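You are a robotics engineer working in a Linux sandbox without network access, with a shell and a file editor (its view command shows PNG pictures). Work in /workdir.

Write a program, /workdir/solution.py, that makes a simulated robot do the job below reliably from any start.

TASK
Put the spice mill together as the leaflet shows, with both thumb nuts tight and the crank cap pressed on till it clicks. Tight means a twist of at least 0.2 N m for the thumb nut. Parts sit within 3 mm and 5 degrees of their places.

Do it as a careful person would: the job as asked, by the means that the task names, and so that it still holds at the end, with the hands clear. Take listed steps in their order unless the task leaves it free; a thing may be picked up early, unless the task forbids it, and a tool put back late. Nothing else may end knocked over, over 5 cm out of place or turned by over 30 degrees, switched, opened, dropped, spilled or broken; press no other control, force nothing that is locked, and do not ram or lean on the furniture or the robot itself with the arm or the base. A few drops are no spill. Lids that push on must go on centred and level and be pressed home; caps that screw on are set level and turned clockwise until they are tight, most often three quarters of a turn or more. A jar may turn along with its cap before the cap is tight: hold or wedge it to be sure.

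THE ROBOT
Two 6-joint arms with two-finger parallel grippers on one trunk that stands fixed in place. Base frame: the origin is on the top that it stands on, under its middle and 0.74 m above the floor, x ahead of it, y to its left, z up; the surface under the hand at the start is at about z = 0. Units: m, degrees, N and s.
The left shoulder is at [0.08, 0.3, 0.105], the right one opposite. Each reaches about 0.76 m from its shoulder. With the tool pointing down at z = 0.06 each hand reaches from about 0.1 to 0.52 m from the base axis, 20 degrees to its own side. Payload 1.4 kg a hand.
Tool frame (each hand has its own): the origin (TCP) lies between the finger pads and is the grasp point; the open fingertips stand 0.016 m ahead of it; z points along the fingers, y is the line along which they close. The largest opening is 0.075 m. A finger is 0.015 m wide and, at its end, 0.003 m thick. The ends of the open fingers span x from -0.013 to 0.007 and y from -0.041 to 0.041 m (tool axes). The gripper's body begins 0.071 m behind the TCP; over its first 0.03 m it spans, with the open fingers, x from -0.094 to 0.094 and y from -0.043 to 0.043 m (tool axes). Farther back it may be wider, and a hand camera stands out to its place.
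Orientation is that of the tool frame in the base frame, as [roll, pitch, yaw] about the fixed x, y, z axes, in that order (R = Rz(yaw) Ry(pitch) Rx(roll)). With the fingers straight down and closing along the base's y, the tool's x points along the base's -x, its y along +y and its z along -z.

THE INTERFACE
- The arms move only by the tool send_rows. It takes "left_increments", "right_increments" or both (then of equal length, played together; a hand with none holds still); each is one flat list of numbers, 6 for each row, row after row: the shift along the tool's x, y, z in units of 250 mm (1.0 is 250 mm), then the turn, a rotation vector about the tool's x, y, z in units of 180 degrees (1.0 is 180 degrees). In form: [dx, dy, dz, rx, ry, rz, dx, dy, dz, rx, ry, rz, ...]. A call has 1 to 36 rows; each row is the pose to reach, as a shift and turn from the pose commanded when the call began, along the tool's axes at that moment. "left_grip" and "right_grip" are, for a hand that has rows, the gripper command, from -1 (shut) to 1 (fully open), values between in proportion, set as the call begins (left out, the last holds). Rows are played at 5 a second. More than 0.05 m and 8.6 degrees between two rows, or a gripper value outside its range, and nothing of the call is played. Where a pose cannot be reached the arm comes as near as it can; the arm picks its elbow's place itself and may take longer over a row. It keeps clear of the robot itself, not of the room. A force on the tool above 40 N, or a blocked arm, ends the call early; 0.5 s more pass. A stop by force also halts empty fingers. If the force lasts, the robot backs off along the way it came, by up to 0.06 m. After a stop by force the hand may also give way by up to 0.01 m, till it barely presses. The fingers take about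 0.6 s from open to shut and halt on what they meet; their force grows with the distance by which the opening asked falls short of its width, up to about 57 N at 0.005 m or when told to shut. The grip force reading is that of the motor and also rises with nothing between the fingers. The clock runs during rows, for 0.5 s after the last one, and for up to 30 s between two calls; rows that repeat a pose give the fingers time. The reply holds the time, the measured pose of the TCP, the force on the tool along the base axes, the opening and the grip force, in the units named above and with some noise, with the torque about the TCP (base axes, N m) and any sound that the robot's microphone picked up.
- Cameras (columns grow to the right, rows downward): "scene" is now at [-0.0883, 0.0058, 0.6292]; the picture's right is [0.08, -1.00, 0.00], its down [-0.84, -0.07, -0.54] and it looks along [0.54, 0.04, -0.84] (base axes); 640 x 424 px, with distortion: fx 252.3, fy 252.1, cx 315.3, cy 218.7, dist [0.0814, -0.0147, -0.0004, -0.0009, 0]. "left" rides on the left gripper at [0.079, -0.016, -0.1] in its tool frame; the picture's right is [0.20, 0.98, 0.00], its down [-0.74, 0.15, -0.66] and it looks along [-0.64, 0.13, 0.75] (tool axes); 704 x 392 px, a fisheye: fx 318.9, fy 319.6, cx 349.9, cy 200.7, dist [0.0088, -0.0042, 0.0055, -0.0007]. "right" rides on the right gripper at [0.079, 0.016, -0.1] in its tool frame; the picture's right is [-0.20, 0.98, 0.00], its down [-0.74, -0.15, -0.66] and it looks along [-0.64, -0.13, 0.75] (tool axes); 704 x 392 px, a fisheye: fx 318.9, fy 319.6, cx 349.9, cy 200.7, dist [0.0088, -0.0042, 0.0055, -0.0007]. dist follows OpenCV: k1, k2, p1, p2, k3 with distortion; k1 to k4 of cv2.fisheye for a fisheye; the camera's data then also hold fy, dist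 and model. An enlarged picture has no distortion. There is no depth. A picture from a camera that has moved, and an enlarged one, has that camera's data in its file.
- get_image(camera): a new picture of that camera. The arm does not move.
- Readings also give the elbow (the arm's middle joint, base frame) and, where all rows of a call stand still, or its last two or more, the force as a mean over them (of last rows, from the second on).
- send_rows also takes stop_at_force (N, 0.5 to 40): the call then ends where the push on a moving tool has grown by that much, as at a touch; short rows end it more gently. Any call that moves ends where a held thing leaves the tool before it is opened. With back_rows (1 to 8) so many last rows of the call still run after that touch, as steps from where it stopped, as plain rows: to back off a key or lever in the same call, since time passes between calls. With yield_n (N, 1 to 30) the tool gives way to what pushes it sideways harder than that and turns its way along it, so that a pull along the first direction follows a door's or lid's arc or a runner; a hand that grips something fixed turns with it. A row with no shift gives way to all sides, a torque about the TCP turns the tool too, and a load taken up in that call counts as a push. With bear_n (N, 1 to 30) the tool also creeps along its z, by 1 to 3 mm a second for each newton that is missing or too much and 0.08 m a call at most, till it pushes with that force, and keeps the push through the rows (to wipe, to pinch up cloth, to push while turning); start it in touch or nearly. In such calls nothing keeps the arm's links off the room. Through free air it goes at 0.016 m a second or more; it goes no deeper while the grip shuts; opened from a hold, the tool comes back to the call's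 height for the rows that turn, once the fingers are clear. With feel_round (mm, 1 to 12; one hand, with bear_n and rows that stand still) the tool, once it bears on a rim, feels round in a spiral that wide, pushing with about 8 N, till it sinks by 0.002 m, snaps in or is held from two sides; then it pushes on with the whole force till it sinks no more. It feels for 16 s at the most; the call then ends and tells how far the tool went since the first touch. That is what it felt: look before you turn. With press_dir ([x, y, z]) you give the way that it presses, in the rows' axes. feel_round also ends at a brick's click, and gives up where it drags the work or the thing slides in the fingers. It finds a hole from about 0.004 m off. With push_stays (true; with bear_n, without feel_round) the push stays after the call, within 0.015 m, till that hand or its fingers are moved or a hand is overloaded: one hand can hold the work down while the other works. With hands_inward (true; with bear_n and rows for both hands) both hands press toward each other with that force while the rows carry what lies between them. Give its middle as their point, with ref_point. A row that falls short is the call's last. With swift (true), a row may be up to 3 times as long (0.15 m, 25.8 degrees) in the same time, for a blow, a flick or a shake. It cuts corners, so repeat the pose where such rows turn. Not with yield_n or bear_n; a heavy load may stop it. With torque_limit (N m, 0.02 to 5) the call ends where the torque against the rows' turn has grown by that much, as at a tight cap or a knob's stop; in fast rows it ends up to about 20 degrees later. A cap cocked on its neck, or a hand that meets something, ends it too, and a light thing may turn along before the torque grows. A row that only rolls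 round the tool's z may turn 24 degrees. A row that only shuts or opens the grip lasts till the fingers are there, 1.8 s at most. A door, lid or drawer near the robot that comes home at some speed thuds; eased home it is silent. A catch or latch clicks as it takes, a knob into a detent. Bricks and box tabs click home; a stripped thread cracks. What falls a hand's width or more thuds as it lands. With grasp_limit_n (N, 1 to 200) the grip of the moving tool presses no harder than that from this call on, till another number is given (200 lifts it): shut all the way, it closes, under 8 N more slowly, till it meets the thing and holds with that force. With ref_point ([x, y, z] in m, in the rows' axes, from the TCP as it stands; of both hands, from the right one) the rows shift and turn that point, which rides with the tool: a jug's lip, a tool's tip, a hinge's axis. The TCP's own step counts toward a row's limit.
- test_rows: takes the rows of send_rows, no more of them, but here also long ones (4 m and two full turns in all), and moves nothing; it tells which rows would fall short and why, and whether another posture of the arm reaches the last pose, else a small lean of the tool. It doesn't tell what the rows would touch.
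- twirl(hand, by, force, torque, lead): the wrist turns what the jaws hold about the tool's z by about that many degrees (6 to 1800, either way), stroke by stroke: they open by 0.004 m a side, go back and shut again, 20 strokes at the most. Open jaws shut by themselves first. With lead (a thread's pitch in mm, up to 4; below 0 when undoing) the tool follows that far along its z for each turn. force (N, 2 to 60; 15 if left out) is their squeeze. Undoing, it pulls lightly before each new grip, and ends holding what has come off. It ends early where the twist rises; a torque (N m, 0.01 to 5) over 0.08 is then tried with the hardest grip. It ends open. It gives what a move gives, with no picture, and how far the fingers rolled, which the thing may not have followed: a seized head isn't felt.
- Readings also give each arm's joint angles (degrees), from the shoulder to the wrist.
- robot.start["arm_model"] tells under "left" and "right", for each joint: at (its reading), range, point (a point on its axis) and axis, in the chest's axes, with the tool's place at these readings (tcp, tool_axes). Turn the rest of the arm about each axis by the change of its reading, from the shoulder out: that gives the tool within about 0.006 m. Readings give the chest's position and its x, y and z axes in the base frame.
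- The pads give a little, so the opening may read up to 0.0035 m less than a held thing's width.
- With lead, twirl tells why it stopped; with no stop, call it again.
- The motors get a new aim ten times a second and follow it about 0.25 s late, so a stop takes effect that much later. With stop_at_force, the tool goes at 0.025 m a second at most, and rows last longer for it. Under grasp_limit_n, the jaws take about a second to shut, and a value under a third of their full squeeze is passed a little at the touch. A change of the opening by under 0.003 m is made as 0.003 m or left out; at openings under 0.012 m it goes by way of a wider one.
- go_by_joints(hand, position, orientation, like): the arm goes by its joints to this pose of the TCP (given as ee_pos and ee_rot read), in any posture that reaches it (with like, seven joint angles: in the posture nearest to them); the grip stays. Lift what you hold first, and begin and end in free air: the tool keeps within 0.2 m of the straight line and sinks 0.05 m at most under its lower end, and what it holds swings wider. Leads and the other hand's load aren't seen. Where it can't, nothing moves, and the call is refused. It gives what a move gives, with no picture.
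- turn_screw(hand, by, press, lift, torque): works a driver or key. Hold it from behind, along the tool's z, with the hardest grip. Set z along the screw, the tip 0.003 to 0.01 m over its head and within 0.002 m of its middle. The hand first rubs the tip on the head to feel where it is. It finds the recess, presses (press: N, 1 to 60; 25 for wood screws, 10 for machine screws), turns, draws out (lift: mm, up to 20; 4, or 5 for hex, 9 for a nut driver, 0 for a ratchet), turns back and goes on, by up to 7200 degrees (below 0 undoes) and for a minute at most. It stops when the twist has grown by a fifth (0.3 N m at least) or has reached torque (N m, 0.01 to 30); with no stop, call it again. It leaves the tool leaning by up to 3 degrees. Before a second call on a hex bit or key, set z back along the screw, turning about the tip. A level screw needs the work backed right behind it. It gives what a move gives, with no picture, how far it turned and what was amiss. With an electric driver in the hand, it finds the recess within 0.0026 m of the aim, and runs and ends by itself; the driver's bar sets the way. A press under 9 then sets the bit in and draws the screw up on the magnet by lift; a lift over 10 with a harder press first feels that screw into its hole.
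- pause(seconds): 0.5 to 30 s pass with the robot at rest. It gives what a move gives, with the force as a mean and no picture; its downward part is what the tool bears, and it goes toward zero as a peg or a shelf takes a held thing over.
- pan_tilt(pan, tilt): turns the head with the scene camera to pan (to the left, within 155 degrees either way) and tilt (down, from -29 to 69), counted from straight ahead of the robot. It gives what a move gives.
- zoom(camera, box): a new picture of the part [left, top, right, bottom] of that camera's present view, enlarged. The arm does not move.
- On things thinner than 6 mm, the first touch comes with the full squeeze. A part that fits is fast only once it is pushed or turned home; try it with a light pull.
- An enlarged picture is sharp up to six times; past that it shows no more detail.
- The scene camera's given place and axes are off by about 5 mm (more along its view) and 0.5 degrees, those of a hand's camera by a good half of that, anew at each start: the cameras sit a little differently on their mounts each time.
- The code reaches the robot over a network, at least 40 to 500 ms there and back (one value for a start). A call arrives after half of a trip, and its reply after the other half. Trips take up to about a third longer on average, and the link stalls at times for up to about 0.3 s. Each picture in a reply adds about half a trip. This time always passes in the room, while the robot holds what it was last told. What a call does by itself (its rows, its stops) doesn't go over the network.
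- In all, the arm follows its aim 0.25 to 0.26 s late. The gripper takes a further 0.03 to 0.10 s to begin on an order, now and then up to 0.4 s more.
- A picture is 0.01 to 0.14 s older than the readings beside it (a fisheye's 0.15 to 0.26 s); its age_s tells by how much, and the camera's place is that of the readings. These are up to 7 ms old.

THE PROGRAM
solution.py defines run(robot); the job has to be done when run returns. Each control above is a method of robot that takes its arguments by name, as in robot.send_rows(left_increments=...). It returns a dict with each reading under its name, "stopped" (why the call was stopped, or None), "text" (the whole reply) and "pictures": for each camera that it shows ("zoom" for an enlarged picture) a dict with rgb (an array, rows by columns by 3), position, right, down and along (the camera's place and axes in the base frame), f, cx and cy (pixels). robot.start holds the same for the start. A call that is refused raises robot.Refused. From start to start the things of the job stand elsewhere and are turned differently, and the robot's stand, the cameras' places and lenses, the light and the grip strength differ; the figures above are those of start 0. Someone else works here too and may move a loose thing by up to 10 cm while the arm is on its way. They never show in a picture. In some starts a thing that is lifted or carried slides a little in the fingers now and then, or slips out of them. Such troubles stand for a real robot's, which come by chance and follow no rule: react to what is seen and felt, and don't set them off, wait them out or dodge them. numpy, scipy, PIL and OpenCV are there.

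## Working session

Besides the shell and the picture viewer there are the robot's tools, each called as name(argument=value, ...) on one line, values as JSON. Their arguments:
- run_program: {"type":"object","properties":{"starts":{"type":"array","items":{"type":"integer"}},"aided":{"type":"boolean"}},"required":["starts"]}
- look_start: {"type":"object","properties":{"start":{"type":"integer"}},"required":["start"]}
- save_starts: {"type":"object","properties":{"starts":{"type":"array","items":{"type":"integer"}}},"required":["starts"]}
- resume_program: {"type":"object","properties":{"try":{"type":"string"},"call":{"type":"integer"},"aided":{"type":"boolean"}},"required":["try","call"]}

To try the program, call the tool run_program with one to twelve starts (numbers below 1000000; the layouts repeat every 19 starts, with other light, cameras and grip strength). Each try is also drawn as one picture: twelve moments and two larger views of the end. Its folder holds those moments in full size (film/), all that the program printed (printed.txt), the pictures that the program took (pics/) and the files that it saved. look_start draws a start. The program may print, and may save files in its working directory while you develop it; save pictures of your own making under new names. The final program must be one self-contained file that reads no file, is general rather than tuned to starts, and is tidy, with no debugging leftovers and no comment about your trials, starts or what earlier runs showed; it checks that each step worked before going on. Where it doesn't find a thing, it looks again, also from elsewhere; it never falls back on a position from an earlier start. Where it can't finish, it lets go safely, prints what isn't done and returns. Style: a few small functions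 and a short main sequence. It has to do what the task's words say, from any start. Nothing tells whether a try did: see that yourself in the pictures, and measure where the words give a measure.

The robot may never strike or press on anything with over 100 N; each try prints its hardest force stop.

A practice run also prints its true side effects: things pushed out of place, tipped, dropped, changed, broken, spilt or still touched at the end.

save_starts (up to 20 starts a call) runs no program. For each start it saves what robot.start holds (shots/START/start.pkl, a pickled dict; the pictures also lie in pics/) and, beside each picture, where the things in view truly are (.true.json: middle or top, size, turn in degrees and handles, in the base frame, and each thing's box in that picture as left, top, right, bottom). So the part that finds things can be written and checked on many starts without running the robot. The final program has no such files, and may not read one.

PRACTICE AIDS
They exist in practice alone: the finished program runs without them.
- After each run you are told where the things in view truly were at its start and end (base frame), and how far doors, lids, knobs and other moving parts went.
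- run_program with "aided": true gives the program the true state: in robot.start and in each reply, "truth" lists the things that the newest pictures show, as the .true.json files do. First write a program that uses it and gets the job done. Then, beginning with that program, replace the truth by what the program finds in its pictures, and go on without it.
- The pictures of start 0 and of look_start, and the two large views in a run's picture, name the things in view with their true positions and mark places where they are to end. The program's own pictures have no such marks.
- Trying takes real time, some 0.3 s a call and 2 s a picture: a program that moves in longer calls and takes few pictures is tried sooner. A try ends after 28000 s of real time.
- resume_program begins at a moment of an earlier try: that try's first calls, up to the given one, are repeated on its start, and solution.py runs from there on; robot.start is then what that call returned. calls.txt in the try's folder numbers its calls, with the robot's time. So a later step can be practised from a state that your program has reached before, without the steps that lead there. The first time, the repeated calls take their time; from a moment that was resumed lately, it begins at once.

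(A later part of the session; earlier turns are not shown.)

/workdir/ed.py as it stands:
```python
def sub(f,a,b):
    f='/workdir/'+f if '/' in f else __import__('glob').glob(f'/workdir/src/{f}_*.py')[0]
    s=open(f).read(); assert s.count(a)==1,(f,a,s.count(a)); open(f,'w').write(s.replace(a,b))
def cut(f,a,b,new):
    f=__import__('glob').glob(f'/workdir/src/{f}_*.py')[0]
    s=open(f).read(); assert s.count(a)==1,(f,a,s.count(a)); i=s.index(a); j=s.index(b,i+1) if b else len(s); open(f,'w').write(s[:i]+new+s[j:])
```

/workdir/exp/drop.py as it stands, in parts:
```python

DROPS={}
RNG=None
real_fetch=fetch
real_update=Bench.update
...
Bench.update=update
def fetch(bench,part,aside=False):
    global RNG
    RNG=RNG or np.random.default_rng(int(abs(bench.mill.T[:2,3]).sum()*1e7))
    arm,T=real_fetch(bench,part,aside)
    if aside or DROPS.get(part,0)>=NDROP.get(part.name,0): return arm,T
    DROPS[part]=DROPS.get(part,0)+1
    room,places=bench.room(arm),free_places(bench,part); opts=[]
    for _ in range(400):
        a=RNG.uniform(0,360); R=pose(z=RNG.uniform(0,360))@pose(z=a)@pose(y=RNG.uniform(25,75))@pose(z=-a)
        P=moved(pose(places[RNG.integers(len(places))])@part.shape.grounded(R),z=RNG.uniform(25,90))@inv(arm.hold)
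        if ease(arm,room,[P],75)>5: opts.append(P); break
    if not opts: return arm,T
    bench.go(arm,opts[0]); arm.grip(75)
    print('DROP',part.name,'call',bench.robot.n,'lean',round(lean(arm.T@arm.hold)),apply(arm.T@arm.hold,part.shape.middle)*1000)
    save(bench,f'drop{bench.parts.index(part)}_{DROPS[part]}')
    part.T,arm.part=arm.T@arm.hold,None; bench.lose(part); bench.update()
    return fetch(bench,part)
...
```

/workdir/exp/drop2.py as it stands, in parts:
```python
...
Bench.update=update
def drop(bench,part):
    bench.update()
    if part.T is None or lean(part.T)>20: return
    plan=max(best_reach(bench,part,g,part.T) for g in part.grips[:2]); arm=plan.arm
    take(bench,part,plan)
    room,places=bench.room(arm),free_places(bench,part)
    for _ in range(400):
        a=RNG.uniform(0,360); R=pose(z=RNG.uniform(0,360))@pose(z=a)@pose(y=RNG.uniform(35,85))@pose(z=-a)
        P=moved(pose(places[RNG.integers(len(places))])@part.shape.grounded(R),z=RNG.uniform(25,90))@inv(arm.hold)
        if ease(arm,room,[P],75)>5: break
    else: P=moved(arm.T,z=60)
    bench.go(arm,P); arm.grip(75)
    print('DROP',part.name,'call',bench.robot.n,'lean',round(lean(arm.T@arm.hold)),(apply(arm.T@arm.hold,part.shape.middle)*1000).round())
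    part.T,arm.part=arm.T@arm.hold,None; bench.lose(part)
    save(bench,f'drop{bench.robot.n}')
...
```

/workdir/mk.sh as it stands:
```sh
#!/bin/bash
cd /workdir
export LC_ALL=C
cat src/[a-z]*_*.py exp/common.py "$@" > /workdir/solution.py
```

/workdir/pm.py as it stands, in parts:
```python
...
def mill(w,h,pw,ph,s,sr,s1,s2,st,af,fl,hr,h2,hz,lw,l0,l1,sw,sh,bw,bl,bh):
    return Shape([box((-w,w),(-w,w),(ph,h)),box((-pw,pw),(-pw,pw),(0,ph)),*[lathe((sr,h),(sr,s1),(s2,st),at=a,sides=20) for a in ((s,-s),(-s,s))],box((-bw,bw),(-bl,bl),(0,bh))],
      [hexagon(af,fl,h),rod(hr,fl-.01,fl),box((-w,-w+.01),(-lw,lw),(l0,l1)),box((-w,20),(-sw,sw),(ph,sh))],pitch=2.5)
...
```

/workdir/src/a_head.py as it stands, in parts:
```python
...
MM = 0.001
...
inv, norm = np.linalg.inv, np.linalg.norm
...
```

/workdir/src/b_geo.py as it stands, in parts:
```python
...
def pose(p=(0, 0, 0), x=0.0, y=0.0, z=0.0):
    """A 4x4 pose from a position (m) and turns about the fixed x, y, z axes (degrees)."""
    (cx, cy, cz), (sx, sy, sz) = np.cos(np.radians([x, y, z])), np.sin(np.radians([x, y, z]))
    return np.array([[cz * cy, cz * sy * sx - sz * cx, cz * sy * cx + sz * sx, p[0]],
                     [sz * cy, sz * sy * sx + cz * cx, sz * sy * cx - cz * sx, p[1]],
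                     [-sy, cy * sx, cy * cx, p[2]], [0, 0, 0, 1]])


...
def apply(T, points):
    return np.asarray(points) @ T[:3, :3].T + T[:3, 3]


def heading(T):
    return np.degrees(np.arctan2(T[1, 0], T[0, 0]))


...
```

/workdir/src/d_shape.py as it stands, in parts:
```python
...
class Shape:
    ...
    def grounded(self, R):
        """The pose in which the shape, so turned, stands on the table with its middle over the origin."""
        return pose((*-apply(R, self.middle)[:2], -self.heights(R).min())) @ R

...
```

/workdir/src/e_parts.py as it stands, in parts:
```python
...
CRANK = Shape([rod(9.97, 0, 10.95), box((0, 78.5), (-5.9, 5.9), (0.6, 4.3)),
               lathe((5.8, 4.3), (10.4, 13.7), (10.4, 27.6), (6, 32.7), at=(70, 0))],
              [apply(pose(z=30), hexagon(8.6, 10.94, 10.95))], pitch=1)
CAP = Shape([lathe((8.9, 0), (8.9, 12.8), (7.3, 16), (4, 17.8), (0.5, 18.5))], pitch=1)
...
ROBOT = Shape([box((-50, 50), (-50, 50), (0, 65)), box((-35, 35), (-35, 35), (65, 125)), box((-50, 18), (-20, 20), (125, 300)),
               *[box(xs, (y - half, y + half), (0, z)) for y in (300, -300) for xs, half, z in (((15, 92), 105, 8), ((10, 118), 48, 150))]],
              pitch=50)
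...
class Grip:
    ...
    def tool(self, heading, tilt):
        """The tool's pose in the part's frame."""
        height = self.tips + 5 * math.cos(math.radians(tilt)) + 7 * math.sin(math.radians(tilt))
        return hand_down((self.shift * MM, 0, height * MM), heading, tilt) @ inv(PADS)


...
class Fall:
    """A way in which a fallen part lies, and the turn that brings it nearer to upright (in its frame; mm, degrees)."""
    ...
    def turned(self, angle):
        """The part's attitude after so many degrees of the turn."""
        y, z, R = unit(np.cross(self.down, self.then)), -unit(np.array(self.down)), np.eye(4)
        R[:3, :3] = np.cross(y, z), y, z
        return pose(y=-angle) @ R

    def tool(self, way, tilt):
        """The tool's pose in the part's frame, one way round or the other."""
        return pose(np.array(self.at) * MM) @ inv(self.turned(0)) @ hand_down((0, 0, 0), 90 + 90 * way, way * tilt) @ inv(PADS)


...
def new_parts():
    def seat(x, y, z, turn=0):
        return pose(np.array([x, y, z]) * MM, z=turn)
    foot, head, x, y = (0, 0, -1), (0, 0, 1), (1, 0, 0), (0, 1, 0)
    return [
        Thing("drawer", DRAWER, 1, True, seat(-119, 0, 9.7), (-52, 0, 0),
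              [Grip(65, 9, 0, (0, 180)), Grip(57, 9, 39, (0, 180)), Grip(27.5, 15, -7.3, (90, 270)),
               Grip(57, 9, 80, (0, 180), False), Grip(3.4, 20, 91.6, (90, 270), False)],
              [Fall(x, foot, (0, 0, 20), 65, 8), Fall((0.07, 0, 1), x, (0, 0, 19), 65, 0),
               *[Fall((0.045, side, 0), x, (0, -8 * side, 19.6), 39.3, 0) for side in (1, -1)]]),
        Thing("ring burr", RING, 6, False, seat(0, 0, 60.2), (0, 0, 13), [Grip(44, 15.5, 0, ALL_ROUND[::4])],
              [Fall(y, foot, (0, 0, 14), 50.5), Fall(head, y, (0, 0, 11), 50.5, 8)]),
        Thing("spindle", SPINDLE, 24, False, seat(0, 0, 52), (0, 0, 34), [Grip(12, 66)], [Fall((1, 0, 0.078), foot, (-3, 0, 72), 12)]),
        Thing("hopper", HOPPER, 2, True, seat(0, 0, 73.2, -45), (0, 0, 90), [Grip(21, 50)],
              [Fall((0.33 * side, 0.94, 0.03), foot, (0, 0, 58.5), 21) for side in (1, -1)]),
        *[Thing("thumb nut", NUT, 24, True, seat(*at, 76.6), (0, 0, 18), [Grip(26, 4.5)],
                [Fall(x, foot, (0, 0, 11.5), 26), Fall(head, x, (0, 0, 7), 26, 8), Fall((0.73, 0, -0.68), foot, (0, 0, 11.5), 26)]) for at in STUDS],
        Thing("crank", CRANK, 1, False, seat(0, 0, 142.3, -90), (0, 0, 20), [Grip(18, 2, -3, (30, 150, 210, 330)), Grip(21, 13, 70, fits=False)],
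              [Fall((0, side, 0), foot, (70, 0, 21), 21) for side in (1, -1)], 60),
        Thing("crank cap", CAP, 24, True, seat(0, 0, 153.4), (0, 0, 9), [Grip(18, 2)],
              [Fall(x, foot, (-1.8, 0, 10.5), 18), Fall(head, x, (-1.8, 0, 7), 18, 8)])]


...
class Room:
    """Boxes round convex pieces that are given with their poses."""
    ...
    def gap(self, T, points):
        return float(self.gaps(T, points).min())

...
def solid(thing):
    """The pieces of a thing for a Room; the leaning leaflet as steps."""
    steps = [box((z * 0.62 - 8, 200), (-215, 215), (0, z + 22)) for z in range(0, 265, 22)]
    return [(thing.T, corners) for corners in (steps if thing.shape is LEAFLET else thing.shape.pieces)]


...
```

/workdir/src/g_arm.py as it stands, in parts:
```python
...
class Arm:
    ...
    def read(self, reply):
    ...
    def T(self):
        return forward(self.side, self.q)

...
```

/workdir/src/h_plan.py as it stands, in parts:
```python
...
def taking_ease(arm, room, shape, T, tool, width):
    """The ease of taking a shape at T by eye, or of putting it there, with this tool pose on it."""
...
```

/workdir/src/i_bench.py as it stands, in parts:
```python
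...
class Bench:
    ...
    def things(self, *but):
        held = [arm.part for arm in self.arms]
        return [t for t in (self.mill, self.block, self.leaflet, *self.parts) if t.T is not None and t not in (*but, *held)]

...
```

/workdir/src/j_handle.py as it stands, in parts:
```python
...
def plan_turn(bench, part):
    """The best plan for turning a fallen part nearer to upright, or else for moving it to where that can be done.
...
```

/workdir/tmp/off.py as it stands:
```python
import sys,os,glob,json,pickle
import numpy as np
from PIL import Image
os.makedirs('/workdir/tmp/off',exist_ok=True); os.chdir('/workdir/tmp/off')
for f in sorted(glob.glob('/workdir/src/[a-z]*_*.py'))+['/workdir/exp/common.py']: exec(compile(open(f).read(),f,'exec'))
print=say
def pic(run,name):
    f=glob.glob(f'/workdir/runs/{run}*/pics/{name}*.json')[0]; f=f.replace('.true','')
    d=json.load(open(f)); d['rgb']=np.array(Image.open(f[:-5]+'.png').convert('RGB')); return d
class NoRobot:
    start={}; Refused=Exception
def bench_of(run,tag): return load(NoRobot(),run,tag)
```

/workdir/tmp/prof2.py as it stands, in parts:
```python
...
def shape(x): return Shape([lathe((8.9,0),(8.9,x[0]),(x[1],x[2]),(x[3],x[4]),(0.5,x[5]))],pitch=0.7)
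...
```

run_program(starts=[20,21,22,24], aided=true)

```text
start 20: the program ran to its end; ended at 789 s after 379 calls; force stops 0; side effects: none; picture: runs/052_start20/film.png
truly, at the start (base frame, m): mill drawer middle [0.176, -0.065, 0.02], turned -177.0 degrees; ring burr middle [0.395, 0.071, 0.013], turned -12.0 degrees; burr spindle middle [0.254, 0.168, 0.063], turned -123.0 degrees; brass hopper middle [0.548, -0.31, 0.032], turned 50.0 degrees; mill crank middle [0.327, -0.386, 0.016], turned -93.0 degrees; thumb nut middle [0.464, 0.012, 0.009], turned 167.0 degrees; thumb nut middle [0.36, -0.204, 0.009], turned 98.0 degrees; crank cap middle [0.119, 0.124, 0.009], turned -164.0 degrees; spindle block middle [0.254, 0.168, 0.008], turned -123.0 degrees; leaflet middle [0.623, 0.175, 0.133], turned -90.0 degrees; wooden key middle [0.315, 0.711, 0.006], turned -87.0 degrees
truly, at the end (base frame, m): mill drawer middle [0.176, -0.065, 0.02], turned -177.0 degrees; ring burr middle [0.437, 0.112, 0.013], turned 172.0 degrees; burr spindle middle [0.254, 0.168, 0.063], turned -123.0 degrees; brass hopper middle [0.548, -0.31, 0.032], turned 50.0 degrees; mill crank middle [0.466, -0.244, 0.016], turned 123.0 degrees; thumb nut middle [0.165, 0.207, 0.009], turned 105.0 degrees; thumb nut middle [0.32, 0.086, 0.009], turned -66.0 degrees; crank cap middle [0.456, -0.073, 0.009], turned -126.0 degrees; spindle block middle [0.254, 0.168, 0.008], turned -123.0 degrees
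215 the crank is not where it was

start 21: the program ran to its end; ended at 1053 s after 471 calls; force stops 0; side effects: none; picture: runs/052_start21/film.png
truly, at the start (base frame, m): mill drawer middle [0.189, -0.232, 0.02], turned -86.0 degrees; ring burr middle [0.473, 0.069, 0.013], turned -155.0 degrees; burr spindle middle [0.303, 0.144, 0.063], turned -112.0 degrees; brass hopper middle [0.334, -0.474, 0.032], turned -178.0 degrees; mill crank middle [0.255, -0.337, 0.016], turned 143.0 degrees; thumb nut middle [0.403, 0.06, 0.009], turned 9.0 degrees; thumb nut middle [0.199, -0.432, 0.009], turned 16.0 degrees; crank cap middle [0.104, 0.04, 0.009], turned -80.0 degrees; spindle block middle [0.303, 0.144, 0.008], turned -112.0 degrees; leaflet middle [0.629, 0.08, 0.133], turned -90.0 degrees; wooden key middle [0.315, 0.661, 0.006], turned -87.0 degrees; wooden key middle [0.315, 0.713, 0.006], turned -93.0 degrees
truly, at the end (base frame, m): mill drawer middle [0.189, -0.232, 0.02], turned -86.0 degrees; ring burr middle [0.435, 0.016, 0.013], turned 31.0 degrees; burr spindle middle [0.303, 0.144, 0.063], turned -112.0 degrees; brass hopper middle [0.334, -0.474, 0.032], turned -178.0 degrees; mill crank middle [0.474, -0.26, 0.016], turned 151.0 degrees; thumb nut middle [0.251, 0.008, 0.009], turned 57.0 degrees; thumb nut middle [0.225, 0.097, 0.009], turned 98.0 degrees; crank cap middle [0.504, -0.047, 0.009], turned 141.0 degrees
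203 the crank sits askew in the fingers
313 no hand can take the crank cap
318 no hand can take the crank cap
321 no hand can take the crank cap
341 the crank is not where it was

start 22: the program ran to its end; ended at 866 s after 423 calls; force stops 0; side effects: none; picture: runs/052_start22/film.png
truly, at the start (base frame, m): mill drawer middle [0.306, 0.155, 0.02], turned -95.0 degrees; ring burr middle [0.147, 0.193, 0.013], turned -107.0 degrees; burr spindle middle [0.334, 0.295, 0.063], turned -103.0 degrees; brass hopper middle [0.427, -0.169, 0.032], turned 39.0 degrees; mill crank middle [0.198, -0.121, 0.016], turned -44.0 degrees; thumb nut middle [0.211, 0.078, 0.009], turned 63.0 degrees; thumb nut middle [0.42, -0.364, 0.009], turned -179.0 degrees; crank cap middle [0.255, 0.261, 0.009], turned 131.0 degrees; spindle block middle [0.334, 0.295, 0.008], turned -103.0 degrees; leaflet middle [0.578, 0.182, 0.133], turned -97.0 degrees
truly, at the end (base frame, m): mill drawer middle [0.306, 0.155, 0.02], turned -95.0 degrees; ring burr middle [0.158, -0.325, 0.013], turned 66.0 degrees; burr spindle middle [0.334, 0.295, 0.063], turned -103.0 degrees; brass hopper middle [0.427, -0.169, 0.032], turned 39.0 degrees; mill crank middle [0.302, -0.305, 0.016], turned 180.0 degrees; thumb nut middle [0.121, -0.15, 0.009], turned 3.0 degrees; thumb nut middle [0.184, 0.27, 0.009], turned -29.0 degrees; crank cap middle [0.213, -0.152, 0.009], turned -139.0 degrees; spindle block middle [0.334, 0.295, 0.008], turned -103.0 degrees; leaflet middle [0.578, 0.182, 0.133], turned -97.0 degrees

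start 24: the program ran to its end; ended at 751 s after 360 calls; force stops 0; side effects: none; picture: runs/052_start24/film.png
truly, at the start (base frame, m): mill drawer middle [0.265, 0.249, 0.02], turned 51.0 degrees; ring burr middle [0.394, 0.219, 0.013], turned 26.0 degrees; burr spindle middle [0.404, 0.353, 0.063], turned -81.0 degrees; brass hopper middle [0.508, -0.064, 0.032], turned 172.0 degrees; mill crank middle [0.32, -0.206, 0.016], turned 107.0 degrees; thumb nut middle [0.422, -0.216, 0.009], turned 41.0 degrees; thumb nut middle [0.145, 0.078, 0.009], turned -143.0 degrees; crank cap middle [0.252, 0.363, 0.009], turned -148.0 degrees; spindle block middle [0.404, 0.353, 0.008], turned -81.0 degrees; leaflet middle [0.617, 0.261, 0.133], turned -91.0 degrees
truly, at the end (base frame, m): mill drawer middle [0.265, 0.249, 0.02], turned 51.0 degrees; ring burr middle [0.246, -0.255, 0.013], turned 154.0 degrees; burr spindle middle [0.404, 0.353, 0.063], turned -81.0 degrees; brass hopper middle [0.508, -0.064, 0.032], turned 172.0 degrees; mill crank middle [0.468, -0.192, 0.016], turned 1.0 degrees; thumb nut middle [0.143, 0.145, 0.009], turned 108.0 degrees; thumb nut middle [0.351, -0.187, 0.009], turned 127.0 degrees; crank cap middle [0.145, -0.096, 0.009], turned 49.0 degrees; spindle block middle [0.404, 0.353, 0.008], turned -81.0 degrees; leaflet middle [0.617, 0.261, 0.133], turned -91.0 degrees
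180 the crank is not where it was
199 the crank sits askew in the fingers
```

```bash
cd /workdir; cat > tmp/d.sh <<'E'
for r in /workdir/runs/$1*; do echo "== $r"; grep -E "^(DROP|TRUE|FOUND|turn|Mishap|Not fitted|GAVE|UPRIGHT|   STOP)" $r/log.txt | sed 's/array//g; s/[][()]//g; s/\.,/,/g; s/  */ /g; s/thumb //; s/crank cap/cap/; s/ring burr/ring/' | cut -c1-110 | awk '{printf "%s%s", ($1=="FOUND"||$1=="UPRIGHT"?" | ":"\n"), $0}'; echo; done
E
bash tmp/d.sh 052
```

```text
== /workdir/runs/052_start20

DROP nut call 68 lean 40 461. -60. 77.
TRUE nut 419, -88, 9, 54.0, 180 | FOUND nut 422, -87, 9, 178 call 92
turn nut 0, 0, 1 -1.4 right tilts 41 40 lean 178 98 0.42 -0.09 0.46 -0.07
TRUE nut 452, -62, 13, 180.0, 90 | FOUND nut 455, -61, 13, 89 call 116
turn nut 1, 0, 0 5.4 left tilts 35 38 lean 89 16 0.45 -0.07 0.31 0.09
TRUE nut 320, 86, 9, -66.0, 0 | FOUND nut 313, 93, 9, 1 call 141 | UPRIGHT nut
DROP cap call 158 lean 49 339. 209. 78.
TRUE cap 451, 147, 9, 144.0, 86 | FOUND cap 445, 156, 9, 88 call 166
turn cap 1, 0, 0 6.8 left tilts 34 38 lean 88 16 0.45 0.16 0.37 0.15
TRUE cap 385, 148, 9, -142.0, 0 | FOUND cap 376, 156, 9, 1 call 194 | UPRIGHT cap
DROP crank call 207 lean 40 222. -329. 108.
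TRUE crank 172, -356, 13, -25.0, 74 | FOUND crank 181, -357, 10, 90 call 213
turn crank 0, -1, 0 7.3 right tilts 30 44 lean 90 16 0.16 -0.33 0.47 -0.24
Mishap: the crank is not where it was.
TRUE crank 172, -356, 13, -25.0, 74 | FOUND crank 184, -358, 10, 90 call 224
turn crank 0, -1, 0 4.4 right tilts 30 44 lean 90 16 0.16 -0.33 0.44 -0.24
TRUE crank 390, -245, 16, 175.0, 0 | FOUND crank 399, -241, 16, 0 call 245 | UPRIGHT crank
DROP nut call 257 lean 44 427. 207. 45.
TRUE nut 418, 193, 13, -54.0, 90 | FOUND nut 409, 201, 13, 89 call 265
turn nut 1, 0, 0 7.2 left tilts 35 38 lean 89 16 0.42 0.21 0.16 0.21
TRUE nut 165, 207, 9, 105.0, 0 | FOUND nut 163, 210, 9, 1 call 288 | UPRIGHT nut
DROP cap call 301 lean 41 153. -211. 79.
TRUE cap 159, -224, 9, 58.0, 90 | FOUND cap 165, -226, 9, 90 call 309
turn cap 1, 0, 0 6.5 right tilts 36 38 lean 90 16 0.16 -0.22 0.46 -0.06
TRUE cap 456, -73, 9, -126.0, 0 | FOUND cap 459, -65, 9, 1 call 333 | UPRIGHT cap
DROP crank call 347 lean 36 460. -212. 115.
TRUE crank 466, -244, 16, 123.0, 0 | FOUND crank 476, -238, 16, 0 call 353 | UPRIGHT crank
DROP ring call 370 lean 72 429. 149. 82.
TRUE ring 437, 112, 13, 172.0, 0 | FOUND ring 430, 120, 13, 1 call 378 | UPRIGHT ring
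== /workdir/runs/052_start21

DROP nut call 63 lean 46 131. 90. 87.
TRUE nut 144, 73, 13, 26.0, 90 | FOUND nut 142, 68, 13, 91 call 71
turn nut 1, 0, 0 7.5 right tilts 43 36 lean 91 12 0.14 0.08 0.25 0. 
TRUE nut 251, 8, 9, 57.0, 0 | FOUND nut 248, 3, 9, 1 call 99 | UPRIGHT nut
DROP cap call 112 lean 45 366. 2. 85.
TRUE cap 331, 46, 9, -139.0, 90 | FOUND cap 328, 34, 9, 91 call 120
turn cap 1, 0, 0 4.5 left tilts 1 0 lean 91 90 0.32 0.04 0.12 -0. 
TRUE cap 131, 5, 9, -59.0, 90 | FOUND cap 129, 5, 9, 90 call 146
turn cap 1, 0, 0 6.5 left tilts 36 38 lean 90 16 0.12 -0. 0.4 0.09
TRUE cap 395, 100, 9, -23.0, 0 | FOUND cap 394, 89, 9, 1 call 169 | UPRIGHT cap
DROP crank call 185 lean 59 425. 272. 108.
TRUE crank 422, 342, 13, 113.0, 74 | FOUND crank 426, 328, 12, 90 call 190
turn crank 0, 1, 0 8.4 left tilts 30 44 lean 90 16 0.46 0.3 0.47 0.18
Mishap: the crank sits askew in the fingers. | UPRIGHT crank
DROP nut call 227 lean 62 129. 118. 74.
TRUE nut 123, 117, 13, 151.0, 90 | FOUND nut 128, 123, 13, 91 call 235
turn nut 1, 0, 0 5.5 left tilts 1 0 lean 91 90 0.13 0.13 0.13 0.01
TRUE nut 135, 1, 13, -149.0, 90 | FOUND nut 131, -5, 13, 90 call 260
turn nut 1, 0, 0 7.5 right tilts 42 36 lean 90 12 0.13 0. 0.22 0.09
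TRUE nut 225, 97, 9, 98.0, 0 | FOUND nut 228, 92, 9, 1 call 284 | UPRIGHT nut
DROP cap call 304 lean 39 428. -32. 104.
TRUE cap 504, -47, 9, 141.0, 86 | FOUND cap 501, -65, 9, 87 call 313
Mishap: no hand can take the cap.
Mishap: no hand can take the cap.
Mishap: no hand can take the cap.
GAVE UP cap
DROP crank call 334 lean 44 370. 29. 72.
TRUE crank 348, 56, 10, -83.0, 90 | FOUND crank 347, 45, 9, 90 call 339
turn crank 0, -1, 0 5.8 left tilts 30 44 lean 90 16 0.36 0.08 0.16 0.23
Mishap: the crank is not where it was.
TRUE crank 381, 127, 10, -78.0, 90 | FOUND crank 379, 115, 11, 90 call 349
turn crank 0, -1, 0 7.5 right tilts 30 44 lean 90 16 0.39 0.15 0.49 -0.29
TRUE crank 474, -260, 16, 151.0, 0 | FOUND crank 465, -274, 14, 1 call 375 | UPRIGHT crank
DROP ring call 388 lean 44 427. 239. 110.
TRUE ring 436, 187, 13, 138.0, 180 | FOUND ring 440, 173, 13, 179 call 396
turn ring 0, 0, 1 9.3 left tilts 35 46 lean 179 98 0.44 0.17 0.4 0.1
TRUE ring 398, 107, 22, 0.0, 90 | FOUND ring 398, 93, 22, 91 call 423
turn ring 0, 1, 0 6.9 left tilts 1 0 lean 91 90 0.4 0.11 0.36 0.02
TRUE ring 369, 46, 22, 152.0, 90 | FOUND ring 365, 36, 22, 89 call 446
turn ring 0, 1, 0 8.9 left tilts 41 36 lean 89 12 0.36 0.03 0.43 0. 
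TRUE ring 435, 16, 13, 31.0, 0 | FOUND ring 432, -0, 13, 0 call 470 | UPRIGHT ring
== /workdir/runs/052_start22

DROP nut call 63 lean 74 460. -272. 73.
TRUE nut 417, -285, 9, -39.0, 180 | FOUND nut 423, -292, 9, 179 call 70
turn nut 0, 0, 1 6.0 right tilts 41 40 lean 179 98 0.42 -0.29 0.17 -0.21
TRUE nut 148, -207, 13, -121.0, 90 | FOUND nut 158, -211, 13, 90 call 91
turn nut 1, 0, 0 5.5 right tilts 40 40 lean 90 90 0.17 -0.22 0.22 -0.25
TRUE nut 213, -237, 13, -151.0, 90 | FOUND nut 224, -239, 13, 89 call 115
turn nut 1, 0, 0 7.5 left tilts 41 36 lean 89 12 0.23 -0.25 0.19 0.27
TRUE nut 184, 270, 9, -29.0, 0 | FOUND nut 195, 269, 9, 1 call 144 | UPRIGHT nut
DROP cap call 158 lean 37 276. -207. 50.
TRUE cap 267, -214, 9, 131.0, 0 | FOUND cap 273, -215, 9, 1 call 167 | UPRIGHT cap
DROP crank call 180 lean 57 279. -331. 110.
TRUE crank 281, -363, 10, -68.0, 90 | FOUND crank 293, -367, 12, 90 call 185
turn crank 0, 1, 0 3.4 right tilts 24 50 lean 90 16 0.26 -0.34 0.46 -0.29
TRUE crank 448, -330, 16, -90.0, 0 | FOUND crank 463, -333, 18, 1 call 205 | UPRIGHT crank
DROP nut call 218 lean 42 255. -296. 86.
TRUE nut 228, -271, 9, 176.0, 180 | FOUND nut 235, -275, 9, 179 call 225
turn nut 0, 0, 1 5.6 left tilts 41 40 lean 179 98 0.23 -0.27 0.25 0.34
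TRUE nut 241, 331, 13, 1.0, 90 | FOUND nut 247, 336, 13, 90 call 257
turn nut 1, 0, 0 6.5 left tilts 30 44 lean 90 16 0.25 0.34 0.13 -0.15
TRUE nut 121, -150, 9, 3.0, 0 | FOUND nut 130, -152, 9, 0 call 279 | UPRIGHT nut
DROP cap call 291 lean 52 280. -181. 64.
TRUE cap 316, -133, 9, -5.0, 90 | FOUND cap 326, -138, 9, 90 call 304
turn cap 1, 0, 0 6.5 right tilts 36 38 lean 90 16 0.33 -0.13 0.22 -0.15
TRUE cap 213, -152, 9, -139.0, 0 | FOUND cap 218, -153, 9, 1 call 330 | UPRIGHT cap
DROP crank call 346 lean 41 369. -331. 106.
TRUE crank 419, -386, 10, -91.0, 90 | FOUND crank 435, -390, 12, 90 call 351
turn crank 0, -1, 0 8.4 right tilts 30 44 lean 90 16 0.45 -0.35 0.35 -0.3 
TRUE crank 302, -305, 16, 180.0, 0 | FOUND crank 317, -310, 16, 1 call 372 | UPRIGHT crank
DROP ring call 383 lean 73 188. -329. 93.
TRUE ring 158, -325, 13, 66.0, 0 | FOUND ring 167, -331, 16, 1 call 422 | UPRIGHT ring
== /workdir/runs/052_start24

DROP nut call 65 lean 38 428. -154. 33.
TRUE nut 426, -137, 13, -160.0, 90 | FOUND nut 416, -136, 13, 90 call 72
turn nut 1, 0, 0 5.5 right tilts 0 0 lean 90 90 0.42 -0.14 0.13 -0.1 
TRUE nut 136, -88, 13, 149.0, 90 | FOUND nut 127, -86, 13, 90 call 95
turn nut 1, 0, 0 7.5 left tilts 42 36 lean 90 12 0.12 -0.09 0.13 0.15
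TRUE nut 143, 145, 9, 108.0, 0 | FOUND nut 125, 148, 9, 0 call 117 | UPRIGHT nut
DROP cap call 129 lean 44 217. -178. 78.
TRUE cap 267, -215, 9, -122.0, 90 | FOUND cap 259, -214, 9, 90 call 137
turn cap 1, 0, 0 4.1 right tilts 36 38 lean 90 16 0.27 -0.22 0.13 -0.09
TRUE cap 143, -91, 9, -41.0, 0 | FOUND cap 133, -91, 9, 0 call 160 | UPRIGHT cap
DROP crank call 173 lean 38 372. -183. 103.
TRUE crank 395, -164, 13, 114.0, 74 | FOUND crank 392, -157, 11, 90 call 178
turn crank 0, -1, 0 5.4 right tilts 20 20 lean 90 90 0.39 -0.2 0.2 -0.19
Mishap: the crank is not where it was.
TRUE crank 395, -164, 13, 114.0, 74 | FOUND crank 391, -158, 11, 90 call 188
turn crank 0, -1, 0 5.4 right tilts 0 0 lean 90 90 0.39 -0.2 0.41 -0.3 
Mishap: the crank sits askew in the fingers.
TRUE crank 434, -337, 10, -152.0, 90 | FOUND crank 437, -329, 9, 91 call 214
turn crank 0, -1, 0 6.2 right tilts 31 44 lean 91 16 0.48 -0.33 0.5 -0.27
TRUE crank 465, -284, 16, 179.0, 0 | FOUND crank 466, -276, 15, 0 call 237 | UPRIGHT crank
DROP nut call 248 lean 52 342. -178. 89.
TRUE nut 351, -187, 9, 127.0, 0 | FOUND nut 342, -184, 9, 1 call 255 | UPRIGHT nut
DROP cap call 270 lean 53 218. -182. 47.
TRUE cap 223, -175, 9, 46.0, 90 | FOUND cap 216, -175, 9, 90 call 277
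turn cap 1, 0, 0 6.5 right tilts 36 38 lean 90 16 0.22 -0.18 0.13 -0.09
TRUE cap 145, -96, 9, 49.0, 0 | FOUND cap 136, -94, 9, 1 call 301 | UPRIGHT cap
DROP crank call 314 lean 66 399. -393. 126.
TRUE crank 453, -439, 10, 119.0, 90 | FOUND crank 458, -432, 10, 90 call 319
turn crank 0, 1, 0 6.5 right tilts 30 44 lean 90 16 0.49 -0.45 0.42 -0.18
TRUE crank 468, -192, 16, 1.0, 0 | FOUND crank 466, -183, 15, 0 call 339 | UPRIGHT crank
DROP ring call 352 lean 74 278. -236. 72.
TRUE ring 246, -255, 13, 154.0, 0 | FOUND ring 239, -253, 13, 1 call 359 | UPRIGHT ring
```

```bash
cd /workdir && cat tmp/p2.py; grep CHECKPOINT runs/052_start21/log.txt; cat > tmp/r2.py <<'E'
exec(open('/workdir/tmp/off.py').read())
h=ConvexHull(CRANK.corners); from collections import defaultdict
A=defaultdict(float)
for eq,s in zip(h.equations,h.simplices):
    a,b,c=CRANK.corners[s]; A[tuple(eq[:3].round(2))]+=norm(np.cross(b-a,c-a))/2/MM**2
for n,a in sorted(A.items(),key=lambda x:-x[1])[:16]: print(np.array(n),round(a),round(np.degrees(np.arccos(-n[2]))))
b=bench_of('052_start21','drop304'); cap=b.cap
cap.T=pose((0.501,-0.055,0),z=141)@CAP.grounded(cap.falls[0].turned(0))
print(b.leaflet.T[:2,3],heading(b.leaflet.T),b.mill.T[:2,3])
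for hd in range(0,180,30):
  cap.T=pose((0.501,-0.055,0),z=hd)@CAP.grounded(cap.falls[0].turned(0))
  for arm in b.arms:
    room=b.room(arm,cap)
    print(hd,arm.name,[[round(taking_ease(arm,room,CAP,cap.T,cap.falls[0].tool(way,t),18)) for t in range(-60,61,15)] for way in (1,-1)])
E
python3 tmp/r2.py
```

```text
exec(open('/workdir/tmp/off.py').read())
import time
rng=np.random.default_rng(int(sys.argv[1]))
for k in map(int,sys.argv[2:]):
  for rep in range(3):
    run='050_start'+str(rng.choice([4,8,9,10,11,12,13,14,15,16,18]))
    b=bench_of(run,'wake' if k==0 else str(min(k-1,4))); part=b.parts[k]
    for fall in part.falls:
        others=Room([piece for t in b.things(part) for piece in solid(t)]+[(np.eye(4),c) for c in ROBOT.pieces])
        while True:
            T=pose((rng.uniform(.13,.5),rng.uniform(-.4,.4),0),z=rng.uniform(0,360))@part.shape.grounded(fall.turned(0))
            if others.gap(T,part.shape.cloud)>3: break
        part.T=T; t=time.time(); p=plan_turn(b,part)
        print('    ',run,f'{time.time()-t:.0f}s','' if p.arm else f'NONE {part.name} {fall.down} {T[:2,3]}')
CHECKPOINT wake 48 t 91.8
CHECKPOINT drop63 63 t 127.9
CHECKPOINT drop112 112 t 238.5
CHECKPOINT drop185 185 t 403.9
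CHECKPOINT drop227 227 t 501.2
CHECKPOINT drop304 304 t 673.6
CHECKPOINT drop334 334 t 730.2
CHECKPOINT drop388 388 t 848.2
[-0.01 -1.    0.  ] 870 90
[-0.01  1.    0.  ] 870 90
[ 0.01 -0.   -1.  ] 752 0
[ 0.05  0.95 -0.29] 541 73
[ 0.05 -0.95 -0.29] 541 73
[ 0.  0. -1.] 311 0
[-0.16 -0.74  0.65] 232 131
[-0.16  0.74  0.65] 232 131
[ 0.01 -0.01 -1.  ] 128 0
[ 0.01  0.01 -1.  ] 128 0
[0. 0. 1.] 113 180
[-0.28  0.02  0.96] 107 164
[-0.28 -0.02  0.96] 107 164
[-0.28 -0.08  0.96] 104 164
[-0.28  0.08  0.96] 104 164
[-0.28 -0.13  0.95] 99 162
[0.52 0.07] -2.170008561955096 [ 0.32 -0.13]
0 left [[-51, -40, -35, -36, -39, -46, -55, -67, -85], [-30, -29, -21, -17, -17, -29, -44, -60, -77]]
0 right [[-60, -50, -46, -46, -49, -55, -63, -71, -81], [-30, -5, -4, -5, -17, -26, -41, -56, -72]]
30 left [[-13, -13, -17, -17, -17, -26, -37, -51, -72], [-17, -17, -17, -17, -17, -23, -33, -46, -64]]
30 right [[-95, -94, -94, -94, -94, -94, -95, -95, -95], [-35, -34, -22, -18, -17, -27, -43, -59, -74]]
60 left [[-54, -37, -27, -20, -17, -17, -17, -20, -34], [-60, -40, -29, -21, -17, -17, -17, -19, -30]]
60 right [[-56, -46, -42, -42, -45, -52, -60, -68, -81], [-30, -13, -14, -15, -17, -26, -41, -56, -72]]
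90 left [[-73, -56, -41, -27, -17, -17, -17, -21, -30], [-81, -62, -46, -31, -18, -13, -20, -25, -14]]
90 right [[-33, -24, -22, -12, -12, -24, -37, -53, -72], [-30, -21, -14, -13, -17, -21, -32, -46, -63]]
120 left [[-80, -64, -48, -31, -17, -17, -14, -12, -30], [-88, -72, -66, -60, -56, -54, -55, -59, -66]]
120 right [[-42, -26, -18, -17, -17, -17, -18, -28, -46], [-48, -29, -20, -17, -17, -17, -17, -25, -40]]
150 left [[-81, -65, -49, -32, -17, -17, -4, -2, -30], [-97, -94, -91, -89, -87, -86, -87, -89, -92]]
150 right [[-64, -47, -33, -21, -17, -15, -4, -2, -30], [-73, -54, -38, -25, -19, -7, -6, -6, -33]]
```

```bash
cd /workdir && python3 - <<'E'
from ed import *
sub('e','''[Fall((0, side, 0), foot, (70, 0, 21), 21) for side in (1, -1)], 60),''','''[Fall((x, side, z), foot, (70, 0, 21), 21) for side in (1, -1) for x, z in ((0, 0), (0.05, -0.3))], 60),''')
sub('e','''    foot, head, x, y = (0, 0, -1), (0, 0, 1), (1, 0, 0), (0, 1, 0)
''','''    foot, head, x, y = (0, 0, -1), (0, 0, 1), (1, 0, 0), (0, 1, 0)
''')
sub('e','''[Fall((x, side, z), foot, (70, 0, 21), 21) for side in (1, -1) for x, z in ((0, 0), (0.05, -0.3))], 60),''','''[Fall(down, foot, (70, 0, 21), 21) for side in (1, -1) for down in ((0, side, 0), (0.05, side, -0.3))], 60),''')
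E
cat > tmp/p3.py <<'E'
exec(open('/workdir/tmp/off.py').read())
import time
DEBUG=0
rng=np.random.default_rng(int(sys.argv[1])); N=int(sys.argv[2])
for k in map(int,sys.argv[3:]):
  res=[]; t=time.time()
  for rep in range(N):
    run='050_start'+str(rng.choice([4,8,9,10,11,12,13,14,15,16,18]))
    b=bench_of(run,'wake' if k==0 else str(min(k-1,4))); part=b.parts[k]
    for p in b.parts[:k]: 
        if not p.fitted: p.T=b.mill.T@p.seat; p.fitted=True
    fall=part.falls[0]
    others=Room([piece for t in b.things(part) for piece in solid(t)]+[(np.eye(4),c) for c in ROBOT.pieces])
    a=apply(part.T,part.shape.middle)[:2]; e=b.mill.T[:2,3]
    while True:
        p=a+(e-a)*rng.uniform(0,1)**2+rng.normal(0,0.05,2)
        T=pose((*p,0),z=rng.uniform(0,360))@part.shape.grounded(fall.turned(0))
        if others.gap(T,part.shape.cloud)>1 and abs(apply(inv(b.mill.T),(*p,0))[:2]).max()>0.08: break
    part.T=T; pl=plan_turn(b,part); res.append(pl.ease)
    if pl.ease<-8: print('   ',run,(p*1000).round(),round(heading(T)),'mill',(apply(inv(b.mill.T),(*p,0))[:2]*1000).round(),'gap',round(others.gap(T,part.shape.cloud)),pl.ease)
  res=np.array(res); print(part.name,'>0',(res>0).mean(),'>-4',(res>-4).mean(),'>-8',(res>-8).mean(),f'{(time.time()-t)/N:.1f}s',flush=True)
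E
(timeout 550 python3 tmp/p3.py 1 40 4 2 > tmp/o1.txt 2>&1 &  timeout 550 python3 tmp/p3.py 2 40 7 6 > tmp/o2.txt 2>&1; wait); cat tmp/o1.txt tmp/o2.txt
```

```text
    050_start12 [ 402. -108.] 0 mill [ 77. -84.] gap 2 -inf
    050_start15 [357.  30.] 0 mill [43. 93.] gap 5 -inf
    050_start10 [373.  32.] 0 mill [92.  3.] gap 4 -inf
    050_start11 [  65. -133.] 0 mill [-249. -112.] gap 54 -inf
    050_start18 [ 361. -120.] 0 mill [ 25. -98.] gap 5 -inf
thumb nut >0 0.825 >-4 0.85 >-8 0.875 3.2s
    050_start11 [384.  69.] 150 mill [68. 94.] gap 7 -9.09790849685669
    050_start18 [317. 133.] 131 mill [-19. 155.] gap 6 -8.727503061294556
spindle >0 0.85 >-4 0.925 >-8 0.95 1.1s
    050_start8 [425.  -2.] 0 mill [94. 49.] gap 6 -inf
crank cap >0 0.9 >-4 0.95 >-8 0.975 4.5s
    050_start9 [ 98. -82.] 147 mill [-229. -264.] gap 13 -inf
crank >0 0.9 >-4 0.95 >-8 0.975 2.2s
```

```bash
cd /workdir && python3 - <<'E'
s=open('exp/drop2.py').read(); a=s[:s.index('def drop(')]
d=open('exp/drop.py').read(); b=d[d.index('def fetch('):d.index("NDROP={")]
b=b.replace("RNG.uniform(25,75)","RNG.uniform(20,80)")
open('exp/drop.py','w').write(a+'DROPS={}\nreal_fetch=fetch\n'+b+"NDROP={'drawer':1,'spindle':1,'hopper':1}\n")
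E
./mk.sh exp/drop.py
```

```text
(no output)
```

run_program(starts=[20,21,22,24,7,10], aided=true)

```text
start 20: the program ran to its end; ended at 1439 s after 639 calls; force stops 0; side effects: none; picture: runs/053_start20/film.png
truly, at the start (base frame, m): mill drawer middle [0.176, -0.065, 0.02], turned -177.0 degrees; ring burr middle [0.395, 0.071, 0.013], turned -12.0 degrees; burr spindle middle [0.254, 0.168, 0.063], turned -123.0 degrees; brass hopper middle [0.548, -0.31, 0.032], turned 50.0 degrees; mill crank middle [0.327, -0.386, 0.016], turned -93.0 degrees; thumb nut middle [0.464, 0.012, 0.009], turned 167.0 degrees; thumb nut middle [0.36, -0.204, 0.009], turned 98.0 degrees; crank cap middle [0.119, 0.124, 0.009], turned -164.0 degrees; spindle block middle [0.254, 0.168, 0.008], turned -123.0 degrees; leaflet middle [0.623, 0.175, 0.133], turned -90.0 degrees; wooden key middle [0.315, 0.711, 0.006], turned -87.0 degrees
truly, at the end (base frame, m): mill drawer middle [0.29, -0.071, 0.029], turned -90.0 degrees; ring burr middle [0.325, -0.069, 0.073], turned -30.0 degrees; burr spindle middle [0.325, -0.07, 0.107], turned 101.0 degrees; brass hopper middle [0.252, 0.32, 0.033], turned -169.0 degrees; mill crank middle [0.327, -0.386, 0.016], turned -93.0 degrees; thumb nut middle [0.464, 0.012, 0.009], turned 167.0 degrees; thumb nut middle [0.36, -0.204, 0.009], turned 98.0 degrees; crank cap middle [0.119, 0.124, 0.009], turned -164.0 degrees; spindle block middle [0.254, 0.169, 0.008], turned -123.0 degrees
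399 the hopper is not where it was
437 the hopper is not where it was
475 the hopper is not where it was
513 the hopper is not where it was
554 the hopper is not where it was
593 the hopper is not where it was
634 the hopper is not where it was
['hopper', 'thumb nut', 'thumb nut', 'crank', 'crank cap']

start 21: the program ran to its end; ended at 1295 s after 556 calls; force stops 0; side effects: none; picture: runs/053_start21/film.png
truly, at the start (base frame, m): mill drawer middle [0.189, -0.232, 0.02], turned -86.0 degrees; ring burr middle [0.473, 0.069, 0.013], turned -155.0 degrees; burr spindle middle [0.303, 0.144, 0.063], turned -112.0 degrees; brass hopper middle [0.334, -0.474, 0.032], turned -178.0 degrees; mill crank middle [0.255, -0.337, 0.016], turned 143.0 degrees; thumb nut middle [0.403, 0.06, 0.009], turned 9.0 degrees; thumb nut middle [0.199, -0.432, 0.009], turned 16.0 degrees; crank cap middle [0.104, 0.04, 0.009], turned -80.0 degrees; spindle block middle [0.303, 0.144, 0.008], turned -112.0 degrees; leaflet middle [0.629, 0.08, 0.133], turned -90.0 degrees; wooden key middle [0.315, 0.661, 0.006], turned -87.0 degrees; wooden key middle [0.315, 0.713, 0.006], turned -93.0 degrees
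truly, at the end (base frame, m): mill drawer middle [0.29, -0.119, 0.029], turned -90.0 degrees; ring burr middle [0.325, -0.12, 0.073], turned 150.0 degrees; burr spindle middle [0.325, -0.12, 0.107], turned -123.0 degrees; brass hopper middle [0.435, -0.274, 0.033], turned 16.0 degrees; mill crank middle [0.255, -0.337, 0.016], turned 143.0 degrees; thumb nut middle [0.403, 0.06, 0.009], turned 9.0 degrees; thumb nut middle [0.199, -0.432, 0.009], turned 16.0 degrees; crank cap middle [0.104, 0.04, 0.009], turned -80.0 degrees; spindle block middle [0.303, 0.144, 0.008], turned -112.0 degrees
129 the drawer is not on its seat
312 the right arm was stopped (right hand out of reach, approached as far as the arm can)
330 the hopper is not where it was
379 the hopper is not to be found
395 the hopper is not where it was
447 the hopper is not to be found
503 the hopper is not to be found
551 the hopper is not to be found
['hopper', 'thumb nut', 'thumb nut', 'crank', 'crank cap']

start 22: the program ran to its end; ended at 1415 s after 793 calls; force stops 0; side effects: none; picture: runs/053_start22/film.png
truly, at the start (base frame, m): mill drawer middle [0.306, 0.155, 0.02], turned -95.0 degrees; ring burr middle [0.147, 0.193, 0.013], turned -107.0 degrees; burr spindle middle [0.334, 0.295, 0.063], turned -103.0 degrees; brass hopper middle [0.427, -0.169, 0.032], turned 39.0 degrees; mill crank middle [0.198, -0.121, 0.016], turned -44.0 degrees; thumb nut middle [0.211, 0.078, 0.009], turned 63.0 degrees; thumb nut middle [0.42, -0.364, 0.009], turned -179.0 degrees; crank cap middle [0.255, 0.261, 0.009], turned 131.0 degrees; spindle block middle [0.334, 0.295, 0.008], turned -103.0 degrees; leaflet middle [0.578, 0.182, 0.133], turned -97.0 degrees
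truly, at the end (base frame, m): mill drawer middle [0.29, -0.019, 0.029], turned -90.0 degrees; ring burr middle [0.324, -0.02, 0.073], turned -30.0 degrees; burr spindle middle [0.324, -0.02, 0.107], turned 90.0 degrees; brass hopper middle [0.324, -0.02, 0.106], turned 135.0 degrees; mill crank middle [0.324, -0.057, 0.157], turned -90.0 degrees; thumb nut middle [0.274, 0.031, 0.086], turned 13.0 degrees; thumb nut middle [0.376, -0.071, 0.086], turned -149.0 degrees; crank cap middle [0.324, -0.021, 0.163], turned 27.0 degrees; spindle block middle [0.333, 0.296, 0.008], turned -102.0 degrees; leaflet middle [0.578, 0.182, 0.133], turned -97.0 degrees
63 the left arm was stopped (left hand out of reach, approached as far as the arm can)
[]

start 24: the program ran to its end; ended at 1706 s after 902 calls; force stops 0; side effects: none; picture: runs/053_start24/film.png
truly, at the start (base frame, m): mill drawer middle [0.265, 0.249, 0.02], turned 51.0 degrees; ring burr middle [0.394, 0.219, 0.013], turned 26.0 degrees; burr spindle middle [0.404, 0.353, 0.063], turned -81.0 degrees; brass hopper middle [0.508, -0.064, 0.032], turned 172.0 degrees; mill crank middle [0.32, -0.206, 0.016], turned 107.0 degrees; thumb nut middle [0.422, -0.216, 0.009], turned 41.0 degrees; thumb nut middle [0.145, 0.078, 0.009], turned -143.0 degrees; crank cap middle [0.252, 0.363, 0.009], turned -148.0 degrees; spindle block middle [0.404, 0.353, 0.008], turned -81.0 degrees; leaflet middle [0.617, 0.261, 0.133], turned -91.0 degrees
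truly, at the end (base frame, m): mill drawer middle [0.29, 0.03, 0.029], turned -90.0 degrees; ring burr middle [0.325, 0.03, 0.073], turned -30.0 degrees; burr spindle middle [0.325, 0.03, 0.107], turned -149.0 degrees; brass hopper middle [0.324, 0.03, 0.106], turned 135.0 degrees; mill crank middle [0.324, -0.007, 0.157], turned -89.0 degrees; thumb nut middle [0.376, -0.021, 0.086], turned 73.0 degrees; thumb nut middle [0.274, 0.081, 0.086], turned -123.0 degrees; crank cap middle [0.324, 0.029, 0.163], turned 72.0 degrees; spindle block middle [0.403, 0.353, 0.008], turned -81.0 degrees; leaflet middle [0.617, 0.261, 0.133], turned -91.0 degrees
272 the hopper is not where it was
558 the thumb nut is not in the fingers
563 the right arm was stopped (right hand out of reach, approached as far as the arm can)
[]

start 7: the program ran to its end; ended at 1499 s after 851 calls; force stops 0; side effects: none; picture: runs/053_start7/film.png
truly, at the start (base frame, m): mill drawer middle [0.358, 0.517, 0.02], turned -60.0 degrees; ring burr middle [0.424, 0.311, 0.013], turned 3.0 degrees; burr spindle middle [0.595, 0.216, 0.063], turned -119.0 degrees; brass hopper middle [0.358, 0.011, 0.032], turned 51.0 degrees; mill crank middle [0.241, 0.039, 0.016], turned -106.0 degrees; thumb nut middle [0.287, -0.119, 0.009], turned -146.0 degrees; thumb nut middle [0.063, 0.111, 0.009], turned 93.0 degrees; crank cap middle [0.554, 0.488, 0.009], turned 4.0 degrees; spindle block middle [0.595, 0.216, 0.008], turned -119.0 degrees; leaflet middle [0.715, 0.115, 0.133], turned -135.0 degrees
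truly, at the end (base frame, m): mill drawer middle [0.332, 0.205, 0.029], turned -135.0 degrees; ring burr middle [0.357, 0.181, 0.073], turned -15.0 degrees; burr spindle middle [0.356, 0.181, 0.107], turned -76.0 degrees; brass hopper middle [0.356, 0.181, 0.106], turned -90.0 degrees; mill crank middle [0.33, 0.155, 0.157], turned -136.0 degrees; thumb nut middle [0.357, 0.108, 0.086], turned -123.0 degrees; thumb nut middle [0.357, 0.252, 0.086], turned 119.0 degrees; crank cap middle [0.356, 0.18, 0.162], turned -26.0 degrees
[]

start 10: the program ran to its end; ended at 1474 s after 699 calls; force stops 0; side effects: none; picture: runs/053_start10/film.png
truly, at the start (base frame, m): mill drawer middle [0.199, 0.334, 0.02], turned 164.0 degrees; ring burr middle [0.392, 0.195, 0.013], turned 88.0 degrees; burr spindle middle [0.222, 0.183, 0.063], turned -101.0 degrees; brass hopper middle [0.325, -0.164, 0.032], turned 97.0 degrees; mill crank middle [0.421, -0.029, 0.016], turned 20.0 degrees; thumb nut middle [0.04, -0.129, 0.009], turned 129.0 degrees; thumb nut middle [0.317, 0.153, 0.009], turned 171.0 degrees; crank cap middle [0.161, -0.024, 0.009], turned -63.0 degrees; leaflet middle [0.549, 0.296, 0.133], turned -86.0 degrees; spindle block middle [0.222, 0.183, 0.008], turned -101.0 degrees
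truly, at the end (base frame, m): mill drawer middle [0.24, 0.031, 0.029], turned -90.0 degrees; ring burr middle [0.275, 0.031, 0.073], turned 30.0 degrees; burr spindle middle [0.362, 0.335, 0.009], turned -124.0 degrees; brass hopper middle [0.325, -0.164, 0.032], turned 97.0 degrees; mill crank middle [0.421, -0.029, 0.016], turned 20.0 degrees; thumb nut middle [0.04, -0.129, 0.009], turned 129.0 degrees; thumb nut middle [0.317, 0.153, 0.009], turned 171.0 degrees; crank cap middle [0.456, -0.095, 0.009], turned 0.0 degrees; leaflet middle [0.549, 0.296, 0.133], turned -86.0 degrees; spindle block middle [0.222, 0.183, 0.008], turned -101.0 degrees
54 the crank cap is not where it was
79 the crank cap sits askew in the fingers
310 the spindle is not to be found
374 the spindle is not to be found
440 the spindle is not to be found
507 the spindle is not to be found
564 the spindle is not to be found
628 the spindle is not to be found
694 the spindle is not to be found
['spindle', 'hopper', 'thumb nut', 'thumb nut', 'crank', 'crank cap']
```

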